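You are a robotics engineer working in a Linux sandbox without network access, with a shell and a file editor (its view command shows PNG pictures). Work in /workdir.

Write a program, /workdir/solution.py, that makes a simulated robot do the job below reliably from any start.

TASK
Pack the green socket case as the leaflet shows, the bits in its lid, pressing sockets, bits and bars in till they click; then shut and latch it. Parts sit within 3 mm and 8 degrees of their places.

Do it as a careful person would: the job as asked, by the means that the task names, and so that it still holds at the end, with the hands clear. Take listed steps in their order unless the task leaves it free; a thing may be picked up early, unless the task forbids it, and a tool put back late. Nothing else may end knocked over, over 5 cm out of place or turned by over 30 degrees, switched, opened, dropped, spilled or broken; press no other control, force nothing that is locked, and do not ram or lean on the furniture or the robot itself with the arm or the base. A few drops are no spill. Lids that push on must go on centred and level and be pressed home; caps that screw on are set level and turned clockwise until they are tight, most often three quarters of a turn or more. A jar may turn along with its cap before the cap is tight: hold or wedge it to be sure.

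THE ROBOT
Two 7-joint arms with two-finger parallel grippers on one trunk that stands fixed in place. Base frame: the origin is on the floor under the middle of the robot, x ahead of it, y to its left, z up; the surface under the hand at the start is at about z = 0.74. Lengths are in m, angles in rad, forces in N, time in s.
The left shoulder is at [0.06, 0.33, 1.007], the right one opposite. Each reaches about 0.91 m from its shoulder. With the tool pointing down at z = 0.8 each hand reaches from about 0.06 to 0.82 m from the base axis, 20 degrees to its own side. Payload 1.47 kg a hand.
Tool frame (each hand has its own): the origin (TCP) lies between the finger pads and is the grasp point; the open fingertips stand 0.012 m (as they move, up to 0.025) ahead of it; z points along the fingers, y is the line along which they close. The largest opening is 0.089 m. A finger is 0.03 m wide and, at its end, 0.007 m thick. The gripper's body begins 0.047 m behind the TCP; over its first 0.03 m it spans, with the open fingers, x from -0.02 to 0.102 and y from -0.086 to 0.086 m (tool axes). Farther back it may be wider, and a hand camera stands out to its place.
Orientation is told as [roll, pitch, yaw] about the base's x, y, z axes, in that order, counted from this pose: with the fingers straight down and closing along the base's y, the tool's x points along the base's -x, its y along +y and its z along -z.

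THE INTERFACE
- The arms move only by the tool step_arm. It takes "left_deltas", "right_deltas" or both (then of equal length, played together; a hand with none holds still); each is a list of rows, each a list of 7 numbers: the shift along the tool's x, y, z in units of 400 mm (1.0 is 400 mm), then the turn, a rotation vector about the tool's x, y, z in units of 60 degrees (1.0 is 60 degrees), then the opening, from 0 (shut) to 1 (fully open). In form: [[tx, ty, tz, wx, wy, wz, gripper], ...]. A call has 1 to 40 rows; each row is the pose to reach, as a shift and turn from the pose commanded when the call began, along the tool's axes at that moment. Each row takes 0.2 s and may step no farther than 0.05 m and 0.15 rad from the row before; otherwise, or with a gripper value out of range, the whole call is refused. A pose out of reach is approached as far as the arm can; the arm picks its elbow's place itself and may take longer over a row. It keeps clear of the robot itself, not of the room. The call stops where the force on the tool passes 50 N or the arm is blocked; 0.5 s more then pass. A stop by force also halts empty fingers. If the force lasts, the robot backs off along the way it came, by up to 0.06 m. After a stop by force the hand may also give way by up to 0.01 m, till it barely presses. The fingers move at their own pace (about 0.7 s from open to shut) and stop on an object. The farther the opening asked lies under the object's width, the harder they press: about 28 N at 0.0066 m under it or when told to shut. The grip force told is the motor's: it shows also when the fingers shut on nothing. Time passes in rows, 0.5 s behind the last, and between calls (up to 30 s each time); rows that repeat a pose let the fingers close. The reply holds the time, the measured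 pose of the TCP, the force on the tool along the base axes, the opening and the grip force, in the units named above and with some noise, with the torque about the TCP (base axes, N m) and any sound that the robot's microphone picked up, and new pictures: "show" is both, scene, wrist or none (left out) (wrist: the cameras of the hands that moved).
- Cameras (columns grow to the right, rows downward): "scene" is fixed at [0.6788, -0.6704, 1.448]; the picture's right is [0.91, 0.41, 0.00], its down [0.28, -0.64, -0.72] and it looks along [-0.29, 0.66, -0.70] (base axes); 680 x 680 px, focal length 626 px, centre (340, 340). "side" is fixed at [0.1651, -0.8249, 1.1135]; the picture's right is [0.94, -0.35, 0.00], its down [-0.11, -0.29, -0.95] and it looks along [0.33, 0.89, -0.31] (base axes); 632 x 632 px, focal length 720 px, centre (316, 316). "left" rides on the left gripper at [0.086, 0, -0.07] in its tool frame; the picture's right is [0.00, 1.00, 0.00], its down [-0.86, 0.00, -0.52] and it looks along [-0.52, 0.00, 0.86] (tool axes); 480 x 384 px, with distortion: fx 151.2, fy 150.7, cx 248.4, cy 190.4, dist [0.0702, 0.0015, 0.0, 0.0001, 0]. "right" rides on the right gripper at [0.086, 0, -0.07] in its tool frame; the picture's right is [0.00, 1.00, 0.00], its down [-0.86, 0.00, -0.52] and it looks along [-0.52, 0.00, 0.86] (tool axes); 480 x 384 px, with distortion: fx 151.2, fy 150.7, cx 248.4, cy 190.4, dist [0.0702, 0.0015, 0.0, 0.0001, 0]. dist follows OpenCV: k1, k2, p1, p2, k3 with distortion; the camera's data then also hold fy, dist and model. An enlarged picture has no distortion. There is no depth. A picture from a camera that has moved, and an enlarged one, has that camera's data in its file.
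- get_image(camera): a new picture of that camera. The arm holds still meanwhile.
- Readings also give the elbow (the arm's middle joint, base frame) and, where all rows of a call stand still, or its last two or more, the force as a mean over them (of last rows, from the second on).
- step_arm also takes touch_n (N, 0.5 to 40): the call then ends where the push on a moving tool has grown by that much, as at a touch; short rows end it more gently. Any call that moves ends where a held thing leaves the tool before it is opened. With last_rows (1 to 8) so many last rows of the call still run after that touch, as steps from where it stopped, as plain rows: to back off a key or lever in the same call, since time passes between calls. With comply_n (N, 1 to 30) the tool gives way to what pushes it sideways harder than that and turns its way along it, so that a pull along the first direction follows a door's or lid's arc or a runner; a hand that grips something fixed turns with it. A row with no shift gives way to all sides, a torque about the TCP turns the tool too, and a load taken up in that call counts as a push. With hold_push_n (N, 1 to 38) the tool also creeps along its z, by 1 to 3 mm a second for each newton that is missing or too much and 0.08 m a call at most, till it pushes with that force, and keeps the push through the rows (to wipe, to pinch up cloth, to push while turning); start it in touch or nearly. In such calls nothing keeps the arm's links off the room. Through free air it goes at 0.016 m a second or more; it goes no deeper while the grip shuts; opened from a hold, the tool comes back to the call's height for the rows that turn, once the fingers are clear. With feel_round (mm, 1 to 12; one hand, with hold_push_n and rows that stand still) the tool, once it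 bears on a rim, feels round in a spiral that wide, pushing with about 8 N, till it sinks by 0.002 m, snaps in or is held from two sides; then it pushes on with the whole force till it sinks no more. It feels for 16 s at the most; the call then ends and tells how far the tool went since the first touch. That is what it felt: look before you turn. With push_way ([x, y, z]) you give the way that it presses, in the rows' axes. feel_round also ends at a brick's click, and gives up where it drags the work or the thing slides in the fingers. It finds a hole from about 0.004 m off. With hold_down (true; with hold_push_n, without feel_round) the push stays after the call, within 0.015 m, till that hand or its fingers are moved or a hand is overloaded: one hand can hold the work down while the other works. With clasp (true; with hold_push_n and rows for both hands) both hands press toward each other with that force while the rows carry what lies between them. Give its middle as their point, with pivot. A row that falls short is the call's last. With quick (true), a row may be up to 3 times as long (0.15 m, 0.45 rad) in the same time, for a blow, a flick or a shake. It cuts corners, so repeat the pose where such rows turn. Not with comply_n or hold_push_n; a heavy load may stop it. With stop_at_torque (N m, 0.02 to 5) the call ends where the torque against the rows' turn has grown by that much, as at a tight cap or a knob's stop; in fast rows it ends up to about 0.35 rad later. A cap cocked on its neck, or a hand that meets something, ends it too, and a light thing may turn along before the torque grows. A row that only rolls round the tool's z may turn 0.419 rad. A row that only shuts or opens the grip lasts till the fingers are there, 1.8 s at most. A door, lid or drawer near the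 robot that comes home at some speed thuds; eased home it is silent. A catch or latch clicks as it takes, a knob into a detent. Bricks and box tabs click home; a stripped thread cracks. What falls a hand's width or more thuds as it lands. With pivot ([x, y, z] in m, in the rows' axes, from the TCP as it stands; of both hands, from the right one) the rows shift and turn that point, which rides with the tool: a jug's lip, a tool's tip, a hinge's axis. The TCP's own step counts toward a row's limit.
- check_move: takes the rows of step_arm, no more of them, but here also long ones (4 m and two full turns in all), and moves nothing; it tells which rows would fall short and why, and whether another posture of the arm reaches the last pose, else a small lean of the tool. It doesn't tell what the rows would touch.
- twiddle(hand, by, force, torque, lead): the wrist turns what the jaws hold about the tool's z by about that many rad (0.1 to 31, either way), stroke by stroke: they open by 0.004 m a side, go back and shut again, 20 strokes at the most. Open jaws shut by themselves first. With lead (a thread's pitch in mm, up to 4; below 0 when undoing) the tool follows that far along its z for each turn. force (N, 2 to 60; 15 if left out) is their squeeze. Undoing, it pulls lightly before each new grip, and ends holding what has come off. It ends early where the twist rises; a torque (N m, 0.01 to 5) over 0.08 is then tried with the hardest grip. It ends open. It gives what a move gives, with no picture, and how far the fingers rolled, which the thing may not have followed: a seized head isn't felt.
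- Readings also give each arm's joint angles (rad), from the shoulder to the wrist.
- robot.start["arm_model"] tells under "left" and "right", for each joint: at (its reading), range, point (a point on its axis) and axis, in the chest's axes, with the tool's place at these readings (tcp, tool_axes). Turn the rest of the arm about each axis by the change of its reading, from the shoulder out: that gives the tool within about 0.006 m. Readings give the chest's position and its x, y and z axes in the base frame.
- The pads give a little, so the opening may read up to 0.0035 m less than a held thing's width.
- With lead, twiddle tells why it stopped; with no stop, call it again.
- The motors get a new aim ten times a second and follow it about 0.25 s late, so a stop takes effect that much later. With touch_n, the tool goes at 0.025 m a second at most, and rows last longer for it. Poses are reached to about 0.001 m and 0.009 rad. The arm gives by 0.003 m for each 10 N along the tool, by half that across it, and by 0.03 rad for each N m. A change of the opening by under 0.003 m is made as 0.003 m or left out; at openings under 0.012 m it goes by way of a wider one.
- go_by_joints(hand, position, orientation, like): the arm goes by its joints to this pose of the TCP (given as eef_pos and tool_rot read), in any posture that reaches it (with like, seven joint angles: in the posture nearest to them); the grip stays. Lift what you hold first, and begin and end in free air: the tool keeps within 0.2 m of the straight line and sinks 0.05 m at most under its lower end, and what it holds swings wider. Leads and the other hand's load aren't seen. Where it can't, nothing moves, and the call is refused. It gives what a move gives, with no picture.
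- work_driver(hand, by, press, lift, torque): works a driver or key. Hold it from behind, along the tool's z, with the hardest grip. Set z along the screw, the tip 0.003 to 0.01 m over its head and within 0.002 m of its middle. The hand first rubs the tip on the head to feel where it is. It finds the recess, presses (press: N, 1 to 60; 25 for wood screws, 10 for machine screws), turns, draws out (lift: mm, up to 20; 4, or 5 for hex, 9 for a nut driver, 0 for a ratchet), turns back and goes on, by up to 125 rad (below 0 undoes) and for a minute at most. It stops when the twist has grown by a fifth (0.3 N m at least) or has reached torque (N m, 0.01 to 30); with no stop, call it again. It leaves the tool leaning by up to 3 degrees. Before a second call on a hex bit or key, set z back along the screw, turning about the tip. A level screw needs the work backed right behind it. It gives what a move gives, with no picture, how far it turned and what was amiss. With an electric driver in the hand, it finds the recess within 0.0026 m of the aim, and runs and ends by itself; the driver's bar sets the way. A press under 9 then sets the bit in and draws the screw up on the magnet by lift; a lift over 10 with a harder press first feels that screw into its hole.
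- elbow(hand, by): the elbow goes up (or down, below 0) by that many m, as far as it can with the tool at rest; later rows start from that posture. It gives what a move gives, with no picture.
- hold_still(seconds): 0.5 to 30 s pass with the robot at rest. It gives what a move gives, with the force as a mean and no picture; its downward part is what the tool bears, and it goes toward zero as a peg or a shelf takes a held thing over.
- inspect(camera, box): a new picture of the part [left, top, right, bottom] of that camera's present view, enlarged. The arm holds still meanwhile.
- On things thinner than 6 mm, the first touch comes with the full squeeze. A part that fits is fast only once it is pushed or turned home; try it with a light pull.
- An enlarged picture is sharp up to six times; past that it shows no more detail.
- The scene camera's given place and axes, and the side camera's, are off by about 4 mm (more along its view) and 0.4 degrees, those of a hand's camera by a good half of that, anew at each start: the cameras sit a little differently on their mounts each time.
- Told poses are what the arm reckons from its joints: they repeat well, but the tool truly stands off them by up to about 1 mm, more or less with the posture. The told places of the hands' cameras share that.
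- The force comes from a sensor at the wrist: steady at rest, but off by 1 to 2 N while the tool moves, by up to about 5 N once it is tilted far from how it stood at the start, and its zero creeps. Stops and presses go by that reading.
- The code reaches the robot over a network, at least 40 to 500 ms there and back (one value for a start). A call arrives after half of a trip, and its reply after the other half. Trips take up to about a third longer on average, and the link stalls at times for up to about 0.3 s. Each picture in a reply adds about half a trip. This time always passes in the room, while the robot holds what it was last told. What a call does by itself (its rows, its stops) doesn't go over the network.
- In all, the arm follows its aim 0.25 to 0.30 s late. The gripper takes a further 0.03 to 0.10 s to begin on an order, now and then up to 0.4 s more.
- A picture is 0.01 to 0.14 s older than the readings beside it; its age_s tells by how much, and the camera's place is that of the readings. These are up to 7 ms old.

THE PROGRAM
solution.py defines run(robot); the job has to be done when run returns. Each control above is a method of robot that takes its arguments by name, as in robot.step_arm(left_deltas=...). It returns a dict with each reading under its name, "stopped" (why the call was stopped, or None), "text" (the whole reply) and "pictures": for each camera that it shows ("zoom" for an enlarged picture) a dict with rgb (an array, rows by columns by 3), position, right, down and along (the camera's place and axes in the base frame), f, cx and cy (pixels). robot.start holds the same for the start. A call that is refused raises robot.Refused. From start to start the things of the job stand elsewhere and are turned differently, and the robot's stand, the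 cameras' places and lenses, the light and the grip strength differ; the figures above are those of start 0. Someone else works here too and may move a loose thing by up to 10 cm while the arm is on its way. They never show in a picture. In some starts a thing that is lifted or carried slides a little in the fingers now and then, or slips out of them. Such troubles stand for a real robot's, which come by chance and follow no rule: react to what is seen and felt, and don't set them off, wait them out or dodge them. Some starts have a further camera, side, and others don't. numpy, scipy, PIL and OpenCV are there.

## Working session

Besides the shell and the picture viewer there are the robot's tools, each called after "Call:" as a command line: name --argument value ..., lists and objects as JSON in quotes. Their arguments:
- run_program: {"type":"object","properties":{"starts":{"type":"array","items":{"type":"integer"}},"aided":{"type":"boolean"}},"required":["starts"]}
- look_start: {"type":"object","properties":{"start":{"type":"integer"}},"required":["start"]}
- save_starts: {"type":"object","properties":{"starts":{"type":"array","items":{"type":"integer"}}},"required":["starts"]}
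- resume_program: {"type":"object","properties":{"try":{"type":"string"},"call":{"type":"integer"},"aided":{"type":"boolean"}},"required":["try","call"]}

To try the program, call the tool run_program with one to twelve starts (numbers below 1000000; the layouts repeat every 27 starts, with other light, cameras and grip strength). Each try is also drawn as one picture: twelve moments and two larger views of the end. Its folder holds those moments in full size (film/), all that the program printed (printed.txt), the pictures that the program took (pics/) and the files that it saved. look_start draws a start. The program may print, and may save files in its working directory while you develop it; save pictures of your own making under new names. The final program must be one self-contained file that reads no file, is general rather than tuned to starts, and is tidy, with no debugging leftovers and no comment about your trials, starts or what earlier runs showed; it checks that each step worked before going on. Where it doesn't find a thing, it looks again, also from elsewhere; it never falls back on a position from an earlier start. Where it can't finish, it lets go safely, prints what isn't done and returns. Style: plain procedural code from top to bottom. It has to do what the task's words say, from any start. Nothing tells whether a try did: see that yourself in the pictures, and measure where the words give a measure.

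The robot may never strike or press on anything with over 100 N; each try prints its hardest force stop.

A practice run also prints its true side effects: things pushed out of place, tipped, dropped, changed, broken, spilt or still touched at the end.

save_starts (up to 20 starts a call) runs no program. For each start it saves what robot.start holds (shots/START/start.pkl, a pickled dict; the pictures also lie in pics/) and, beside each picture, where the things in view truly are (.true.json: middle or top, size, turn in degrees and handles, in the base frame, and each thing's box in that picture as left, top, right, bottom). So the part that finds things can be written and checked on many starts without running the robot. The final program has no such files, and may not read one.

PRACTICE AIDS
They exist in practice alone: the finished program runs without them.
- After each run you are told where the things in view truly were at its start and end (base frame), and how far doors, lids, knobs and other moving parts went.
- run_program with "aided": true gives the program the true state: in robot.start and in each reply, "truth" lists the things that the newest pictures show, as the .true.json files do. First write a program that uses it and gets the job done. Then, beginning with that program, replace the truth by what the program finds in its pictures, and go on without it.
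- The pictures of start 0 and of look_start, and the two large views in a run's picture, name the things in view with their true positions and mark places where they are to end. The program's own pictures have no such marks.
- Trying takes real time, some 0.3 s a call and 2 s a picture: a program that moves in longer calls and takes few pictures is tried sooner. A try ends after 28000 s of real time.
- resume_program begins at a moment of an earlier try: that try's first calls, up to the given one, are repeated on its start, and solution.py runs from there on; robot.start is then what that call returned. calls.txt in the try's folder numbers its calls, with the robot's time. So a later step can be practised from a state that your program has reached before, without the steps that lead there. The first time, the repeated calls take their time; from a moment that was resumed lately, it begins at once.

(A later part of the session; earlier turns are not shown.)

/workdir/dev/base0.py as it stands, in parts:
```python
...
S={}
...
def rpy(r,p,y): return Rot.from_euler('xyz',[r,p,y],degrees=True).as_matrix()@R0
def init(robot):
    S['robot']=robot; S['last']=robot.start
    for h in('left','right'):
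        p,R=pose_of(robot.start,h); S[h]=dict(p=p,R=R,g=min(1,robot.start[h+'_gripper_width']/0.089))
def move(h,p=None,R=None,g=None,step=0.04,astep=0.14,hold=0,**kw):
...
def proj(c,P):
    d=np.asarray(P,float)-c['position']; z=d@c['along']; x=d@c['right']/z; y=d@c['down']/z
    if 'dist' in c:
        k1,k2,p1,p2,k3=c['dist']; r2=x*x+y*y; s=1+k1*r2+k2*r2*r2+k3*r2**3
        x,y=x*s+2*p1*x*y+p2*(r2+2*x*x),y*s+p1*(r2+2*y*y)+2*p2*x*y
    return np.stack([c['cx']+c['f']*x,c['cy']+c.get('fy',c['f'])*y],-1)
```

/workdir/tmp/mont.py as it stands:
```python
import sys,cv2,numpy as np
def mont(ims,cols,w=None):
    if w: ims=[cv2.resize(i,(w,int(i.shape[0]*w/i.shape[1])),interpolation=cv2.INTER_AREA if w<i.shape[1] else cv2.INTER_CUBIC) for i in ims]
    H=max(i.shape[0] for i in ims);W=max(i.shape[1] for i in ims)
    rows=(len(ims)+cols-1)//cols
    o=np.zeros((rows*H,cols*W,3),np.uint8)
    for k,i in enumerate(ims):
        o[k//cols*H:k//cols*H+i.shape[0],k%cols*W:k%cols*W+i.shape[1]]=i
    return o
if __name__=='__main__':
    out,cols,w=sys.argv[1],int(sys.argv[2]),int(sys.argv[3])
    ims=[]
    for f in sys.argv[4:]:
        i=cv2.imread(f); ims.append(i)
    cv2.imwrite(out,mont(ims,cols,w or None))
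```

```bash
cd /workdir; ls runs/003_start0 runs/003_start0/*/; cut -c1-700 runs/003_start0/printed.txt | grep -v "^\[{'name"; cat runs/003_start0/calls.txt | cut -c1-200; python3 tmp/mont.py tmp/a.jpg 2 900 runs/003_start0/pics/*.png
```

```text
runs/003_start0:
calls.txt
film
film.png
pics
printed.txt
solution.py

runs/003_start0/film/:
00_0s.png
01_0s.png
02_0s.png
03_6s.png
04_6s.png
05_6s.png
06_6s.png
07_6s.png
08_6s.png
09_10s.png
10_10s.png
11_10s.png

runs/003_start0/pics/:
000_left.json
000_left.png
000_right.json
000_right.png
000_scene.json
000_scene.png
000_side.json
000_side.png
002_right.json
002_right.png
004_zoom.json
004_zoom.png
005_zoom.json
005_zoom.png
006_right.json
006_right.png
007_zoom.json
007_zoom.png
008_zoom.json
008_zoom.png
009_zoom.json
009_zoom.png
010_zoom.json
010_zoom.png
011_zoom.json
011_zoom.png
012_zoom.json
012_zoom.png
['Refused', 'start']
left t 2.5 aim [0.4  0.35 1.05] err [ 1.2 -0.8 -0.5] [ 0.11  0.   -0.  ] F [-0.1, 0.1, 0.0] w 0.0889 0.0 None q [0.518, -0.532, -0.449, 2.243, -0.225, 1.391, -2.972]
right t 5.5 aim [ 0.5  -0.42  1.  ] err [ 0.8 -0.2  1. ] [-0.22 -0.11  0.04] F [0.5, -0.2, 0.0] w 0.0889 0.1 None q [0.648, -0.7, -0.934, 2.62, -0.925, 0.405, -2.733]
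time_s: 5.5
left_eef_pos: [0.4011, 0.349, 1.0497]
left_tool_rot: [0.0, 0.0, 0.002]
left_ft_force: [0.1, -0.1, -0.1]
left_wrist_torque: [0.03, 0.02, -0.02]
left_gripper_width: 0.0889
left_grasp_force: 0.0
left_joint angles: [0.518, -0.532, -0.447, 2.243, -0.225, 1.391, -2.972]
left_elbow: [-0.0219, 0.403, 1.283]
right_eef_pos: [0.5008, -0.4202, 1.001]
right_tool_rot: [-0.005, -0.7, 0.004]
right_ft_force: [0.5, -0.2, 0.0]
right_wrist_torque: [0.02, 0.06, 0.01]
right_gripper_width: 0.0889
right_grasp_force: 0.1
right_joint angles: [0.648, -0.7, -0.934, 2.62, -0.925, 0.405, -2.733]
right_elbow: [-0.046, -0.463, 1.2509]
right joints allow a turn about the tool's z of: [6.283, -0.524]
chest position: [-0.0001, -0.0, 1.0069]
chest axes: [[1.0, 0.0, 0.0], [0.0, 1.0, 0.0], [0.0, 0.0, 1.0]]
dict_keys(['stopped', 'text', 'time_s', 'left_eef_pos', 'left_tool_rot', 'left_ft_force', 'left_wrist_torque', 'left_gripper_width', 'left_grasp_force', 'left_joint angles', 'left_elbow', 'right_eef_pos', 'right_tool_rot', 'right_ft_force', 'right_wrist_torque', 'right_gripper_width', 'right_grasp_force', 'right_joint angles', 'right_elbow', "right joints allow a turn about the tool's z of", 'chest position', 'chest axes', 'truth', 'pictures'])
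0.690424919128418 1.55 times; it has an f, cx and cy of its own dict_keys(['stopped', 'text', '1.55 times; it has an f, cx and cy of its own', 'truth', 'pictures']) {'position': array([ 0.3905, -0.4204,  0.9991]), 'right': array([ 0.0011,  1.    , -0.0051]), 'down': array([0.3212, 0.0044, 0.947 ]), 'along': array([ 0.947 , -0.0027, -0.3212]), 'f': 234.0, 'cx': 244.3, 'cy': 219.6, 'age_s': 0.05, 'rgb': (384, 480, 3)}
0.47673940658569336 3.06 times; it has an f, cx and cy of its own dict_keys(['stopped', 'text', '3.06 times; it has an f, cx and cy of its own', 'truth', 'pictures']) {'position': array([ 0.3905, -0.4204,  0.9991]), 'right': array([ 0.0011,  1.    , -0.0051]), 'down': array([0.3213, 0.0044, 0.947 ]), 'along': array([ 0.947 , -0.0028, -0.3213]), 'f': 462.6, 'cx': 264.2, 'cy': 398.4, 'age_s': 0.019, 'rgb': (384, 480, 3)}
right t 9.2 aim [0.56 0.04 1.  ] err [ -6.4 -51.3   0. ] [-0.1  -7.91  0.05] F [-0.6, -0.2, -0.2] w 0.0889 0.1 None q [0.593, 1.026, -0.536, 0.398, 0.635, 2.133, -2.686]
{'position': array([ 0.5024, -0.0118,  1.0979]), 'right': array([-5.0e-04,  1.0e+00, -2.6e-03]), 'down': array([9.899e-01, 8.000e-04, 1.417e-01]), 'along': array([ 0.1417, -0.0025, -0.9899]), 'f': 393.5, 'cx': 184.0, 'cy': 227.6, 'age_s': 0.025, 'rgb': (384, 480, 3)}
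{'position': array([ 0.5025, -0.0118,  1.0978]), 'right': array([-1.0e-04,  1.0e+00, -2.8e-03]), 'down': array([9.899e-01, 4.000e-04, 1.418e-01]), 'along': array([ 0.1418, -0.0027, -0.9899]), 'f': 460.2, 'cx': 170.9, 'cy': 330.3, 'age_s': 0.038, 'rgb': (384, 480, 3)}
{'position': array([ 0.5025, -0.0119,  1.0979]), 'right': array([ 1.0e-04,  1.0e+00, -2.9e-03]), 'down': array([9.899e-01, 2.000e-04, 1.420e-01]), 'along': array([ 0.142 , -0.0028, -0.9899]), 'f': 740.6, 'cx': -25.3, 'cy': 419.4, 'age_s': 0.031, 'rgb': (384, 480, 3)}
{'position': array([ 0.5025, -0.0119,  1.098 ]), 'right': array([ 2.e-04,  1.e+00, -3.e-03]), 'down': array([9.898e-01, 1.000e-04, 1.422e-01]), 'along': array([ 0.1422, -0.0029, -0.9898]), 'f': 741.4, 'cx': 280.5, 'cy': 420.1, 'age_s': 0.023, 'rgb': (384, 480, 3)}
{'position': array([ 0.5025, -0.0119,  1.098 ]), 'right': array([ 2.e-04,  1.e+00, -3.e-03]), 'down': array([9.898e-01, 1.000e-04, 1.423e-01]), 'along': array([ 0.1423, -0.0029, -0.9898]), 'f': 731.0, 'cx': -3.6, 'cy': 79.3, 'age_s': 0.026, 'rgb': (384, 480, 3)}
{'position': array([ 0.5025, -0.0119,  1.098 ]), 'right': array([ 3.e-04,  1.e+00, -3.e-03]), 'down': array([9.898e-01, 1.000e-04, 1.424e-01]), 'along': array([ 0.1424, -0.0029, -0.9898]), 'f': 731.0, 'cx': 275.1, 'cy': 79.3, 'age_s': 0.019, 'rgb': (384, 480, 3)}
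1 2.5 s step_arm
2 5.5 s step_arm
3 5.7 s inspect
4 5.9 s inspect
5 9.2 s step_arm
6 9.3 s inspect
7 9.5 s inspect
8 9.6 s inspect
9 9.8 s inspect
10 10.0 s inspect
11 10.1 s inspect
```

View /workdir/runs/003_start0/film.png

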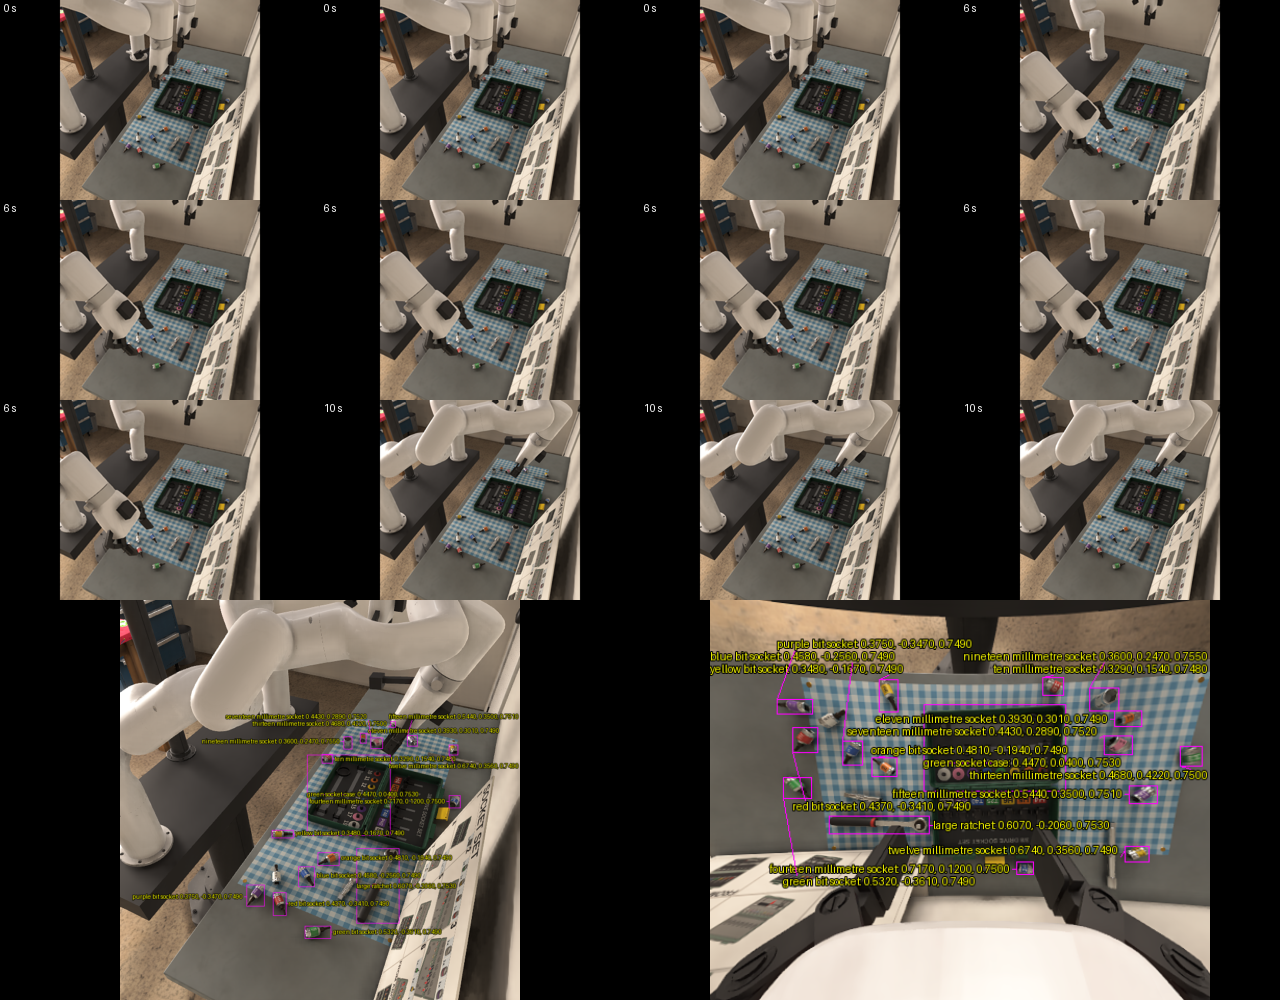

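```bash
cd /workdir; python3 - <<'E'
import cv2,glob,sys
sys.path.insert(0,'tmp')
from mont import mont
ims=[cv2.imread(f)[::-1,::-1] for f in sorted(glob.glob('runs/003_start0/pics/*zoom.png'))]
cv2.imwrite('tmp/a.jpg',mont(ims[:4],2,900))
cv2.imwrite('tmp/b.jpg',mont(ims[4:],2,900))
E
```

```text
(no output)
```

View /workdir/tmp/a.jpg

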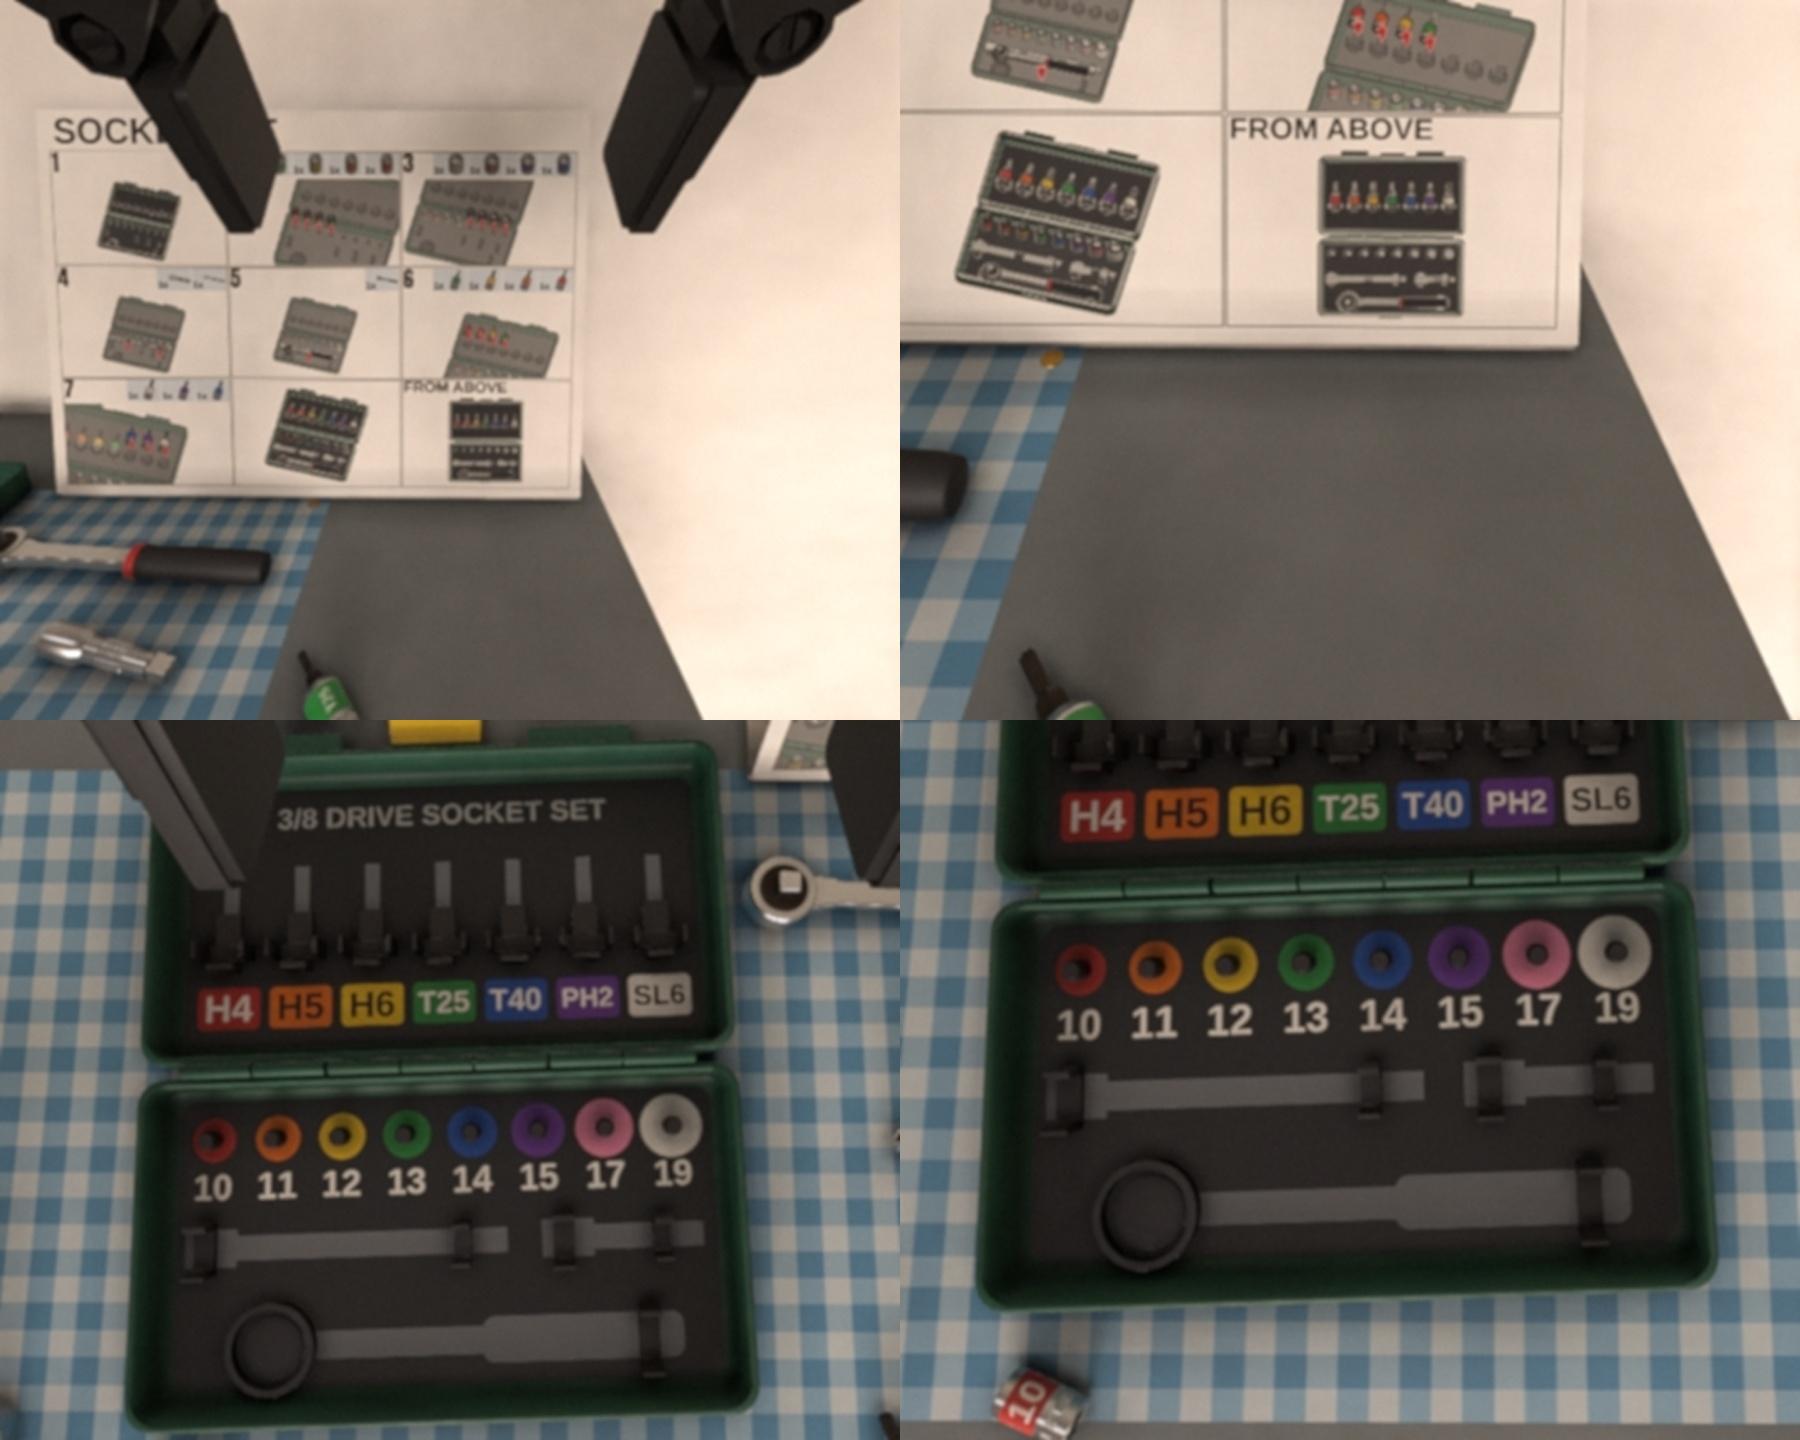

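View /workdir/tmp/b.jpg

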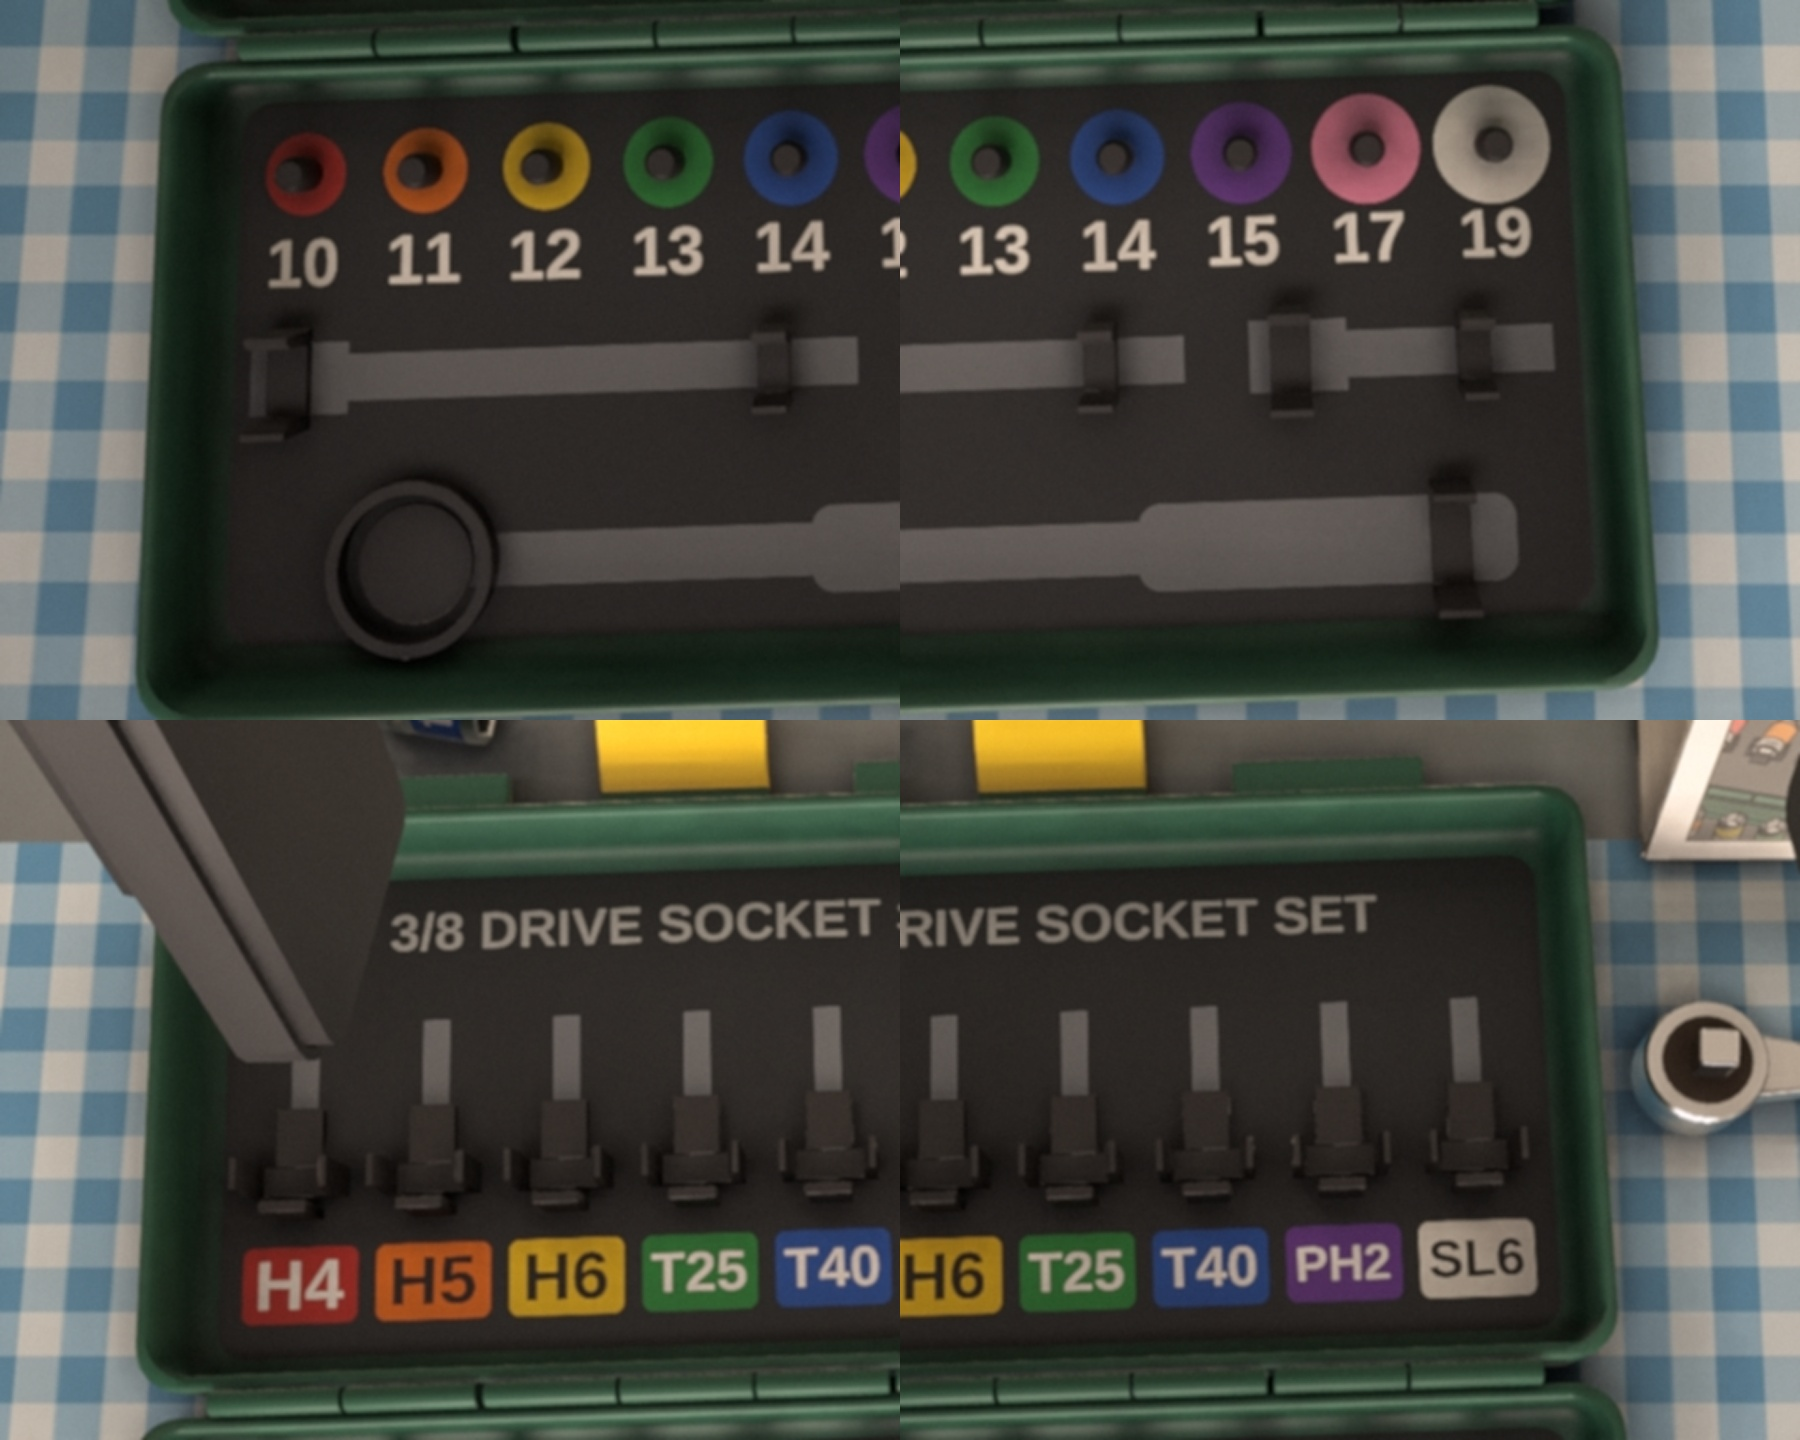

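```bash
cd /workdir; cat >> dev/base0.py <<'E'
def zoom(h,c,P,s):
    u,v=proj(c,P); H,W=c['rgb'].shape[:2]; a=H/W
    b=[int(round(u-s)),int(round(v-s*a)),int(round(u+s)),int(round(v+s*a))]
    b=[max(0,b[0]),max(0,b[1]),min(W,b[2]),min(H,b[3])]
    try: return S['robot'].inspect(camera=h,box=b)['pictures']['zoom']
    except S['robot'].Refused as e: print('refused',e)
def unproj(c,u,v):
    x=(u-c['cx'])/c['f']; y=(v-c['cy'])/c.get('fy',c['f'])
    return c['along']+x*c['right']+y*c['down']
E
cat dev/base0.py > solution.py; cat >> solution.py <<'E'
def run(robot):
    init(robot)
    move('left',[0.40,0.35,1.05])
    r=move('right',[0.52,-0.42,1.02],rpy(0,-48,0),show='wrist')
    c=r['pictures']['right']
    old=dict(position=np.array([ 0.3905, -0.4204,  0.9991]),right=np.array([ 0.0011,  1.    , -0.0051]),down=np.array([0.3212, 0.0044, 0.947 ]),along=np.array([ 0.947 , -0.0027, -0.3212]),f=234.0,cx=244.3,cy=219.6)
    for vv in (208,322,432):
        for uu in (140,315,488):
            P=old['position']+0.40*unproj(old,480-uu*480/900,384-vv*480/900)
            zoom('right',c,P,41)
    r=move('right',[0.58,-0.24,0.86],rpy(0,0,0),show='wrist')
    c=r['pictures']['right']
    for P,s in (([0.607,-0.206,0.75],110),([0.61,-0.12,0.75],40),([0.607,-0.28,0.75],50),([0.55,-0.25,0.75],50),([0.481,-0.194,0.75],45),([0.532,-0.361,0.75],45)):
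        zoom('right',c,P,s)
    r=move('right',[0.58,-0.24,0.86],rpy(0,-30,90),show='wrist')
    c=r['pictures']['right']
    for P,s in (([0.52,0.0,0.75],110),([0.61,-0.12,0.75],40),([0.70,0.04,0.75],40),([0.58,-0.04,0.75],40),([0.48,-0.04,0.75],40),([0.40,-0.04,0.75],40)):
        zoom('right',c,P,s)
    r=move('right',[0.4,-0.3,0.95],rpy(0,0,0))
    r=move('left',[0.40,0.27,0.87],rpy(0,0,0),show='wrist')
    c=r['pictures']['left']
    for P,s in (([0.36,0.247,0.755],40),([0.393,0.301,0.75],40),([0.443,0.289,0.75],40),([0.544,0.35,0.75],40),([0.329,0.154,0.75],40),([0.468,0.422,0.75],40)):
        zoom('left',c,P,s)
    r=move('left',[0.33,0.06,0.85],rpy(0,-20,0),show='wrist')
    c=r['pictures']['left']
    for P,s in (([0.37,0.04,0.755],120),([0.37,0.04,0.755],50),([0.329,0.154,0.75],40),([0.5,0.04,0.755],50),([0.70,0.04,0.755],40)):
        zoom('left',c,P,s)
    r=move('left',[0.70,0.20,0.86],rpy(0,-10,-90),show='wrist')
    c=r['pictures']['left']
    for P,s in (([0.70,0.25,0.75],100),([0.70,0.04,0.755],40),([0.717,0.12,0.75],40),([0.53,0.1,0.76],50)):
        zoom('left',c,P,s)
E
```

```text
(no output)
```

Call:
run_program --starts '[0]'

```text
start 0: the program ran to its end; ended at 29 s after 44 calls; force stops 0; side effects: none; picture: runs/004_start0/film.png
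truly, at the start (base frame, m): green socket case middle [0.447, 0.04, 0.753], turned -88.0 degrees; large ratchet middle [0.607, -0.206, 0.753], turned -93.0 degrees; ten millimetre socket middle [0.329, 0.154, 0.748], turned 67.0 degrees; eleven millimetre socket middle [0.393, 0.301, 0.749], turned -73.0 degrees; twelve millimetre socket middle [0.674, 0.356, 0.749], turned 118.0 degrees; thirteen millimetre socket middle [0.468, 0.422, 0.75], turned 18.0 degrees; fourteen millimetre socket middle [0.717, 0.12, 0.75], turned -100.0 degrees; fifteen millimetre socket middle [0.544, 0.35, 0.751], turned -51.0 degrees; seventeen millimetre socket middle [0.443, 0.289, 0.752], turned -118.0 degrees; nineteen millimetre socket middle [0.36, 0.247, 0.755], turned 79.0 degrees; red bit socket middle [0.437, -0.341, 0.749], turned 49.0 degrees; orange bit socket middle [0.481, -0.194, 0.749], turned -36.0 degrees; yellow bit socket middle [0.348, -0.167, 0.749], turned 112.0 degrees; green bit socket middle [0.532, -0.361, 0.749], turned 130.0 degrees; blue bit socket middle [0.458, -0.256, 0.749], turned 56.0 degrees; purple bit socket middle [0.375, -0.347, 0.749], turned -4.0 degrees
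truly, at the end (base frame, m): green socket case middle [0.447, 0.04, 0.753], turned -88.0 degrees; large ratchet middle [0.607, -0.206, 0.753], turned -93.0 degrees; ten millimetre socket middle [0.329, 0.154, 0.748], turned 67.0 degrees; eleven millimetre socket middle [0.393, 0.301, 0.749], turned -73.0 degrees; twelve millimetre socket middle [0.674, 0.356, 0.749], turned 118.0 degrees; thirteen millimetre socket middle [0.468, 0.422, 0.75], turned 18.0 degrees; fourteen millimetre socket middle [0.717, 0.12, 0.75], turned -100.0 degrees; fifteen millimetre socket middle [0.544, 0.35, 0.751], turned -51.0 degrees; seventeen millimetre socket middle [0.443, 0.289, 0.752], turned -118.0 degrees; nineteen millimetre socket middle [0.36, 0.247, 0.755], turned 79.0 degrees; red bit socket middle [0.437, -0.341, 0.749], turned 49.0 degrees; orange bit socket middle [0.481, -0.194, 0.749], turned -36.0 degrees; yellow bit socket middle [0.348, -0.167, 0.749], turned 112.0 degrees; green bit socket middle [0.532, -0.361, 0.749], turned 130.0 degrees; blue bit socket middle [0.458, -0.256, 0.749], turned 56.0 degrees; purple bit socket middle [0.375, -0.347, 0.749], turned -4.0 degrees
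left t 2.5 aim [0.4  0.35 1.05] err [ 1.2 -0.8 -0.5] [ 0.11  0.   -0.  ] F [-0.1, 0.1, 0.0] w 0.0889 0.0 None q [0.518, -0.532, -0.449, 2.243, -0.225, 1.391, -2.972]
right t 4.7 aim [ 0.52 -0.42  1.02] err [-0.2 -0.1  0.3] [-0.19 -0.07  0.19] F [0.3, -0.2, -0.5] w 0.0889 0.0 None q [0.613, -0.627, -0.949, 2.615, -1.038, 0.195, -2.637]
right t 8.6 aim [ 0.58 -0.24  0.86] err [ 0.4 -0.7 -0.7] [-0.11  0.29 -0.23] F [0.0, 0.1, 0.0] w 0.0889 0.1 None q [2.423, -0.546, -2.135, 1.927, -0.553, 0.984, -2.59]
right t 12.5 aim [ 0.58 -0.24  0.86] err [-0.4  0.  -0.6] [-11.29  10.96 -42.  ] F [0.0, -0.4, 0.0] w 0.0889 0.2 None q [2.014, -1.6, -1.382, 2.011, -1.435, 1.471, -3.06]
right t 17.4 aim [ 0.4  -0.3   0.95] err [ 32.8 147.6  31. ] [-11.32  11.35 -41.91] F [0.0, 0.1, -0.2] w 0.0889 0.1 None q [2.323, -1.037, -1.309, 1.862, -0.799, 1.841, -1.239]
left t 19.1 aim [0.4  0.27 0.87] err [ 0.5 -1.  -0.5] [ 0.11  0.17 -0.  ] F [0.1, 0.1, 0.0] w 0.0889 0.1 None q [0.607, -0.293, -0.433, 2.618, -0.173, 0.799, -2.829]
left t 22.8 aim [0.33 0.06 0.85] err [ 1.1  0.6 -0.2] [-0.22  0.12  0.09] F [0.1, 0.2, -0.1] w 0.0889 0.1 None q [0.672, -0.206, 0.183, 2.709, -0.524, 0.456, -1.831]
left t 28.5 aim [0.7  0.2  0.86] err [-129.6  -49.7   -3.8] [-2.94 -2.94 31.51] F [0.0, 0.2, -0.3] w 0.0889 0.0 None q [2.236, -1.581, -1.382, 2.011, -1.555, 1.511, -3.058]
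```

```bash
cd /workdir; python3 - <<'E'
import cv2,glob,sys
sys.path.insert(0,'tmp')
from mont import mont
fs=sorted(glob.glob('runs/004_start0/pics/*zoom.png'))
ims=[cv2.imread(f)[::-1,::-1] for f in fs]
print(len(ims))
cv2.imwrite('tmp/a.jpg',mont(ims[:9],3,640))
cv2.imwrite('tmp/b.jpg',mont(ims[9:21],4,480))
cv2.imwrite('tmp/c.jpg',mont(ims[21:],4,480))
E
```

```text
36
```

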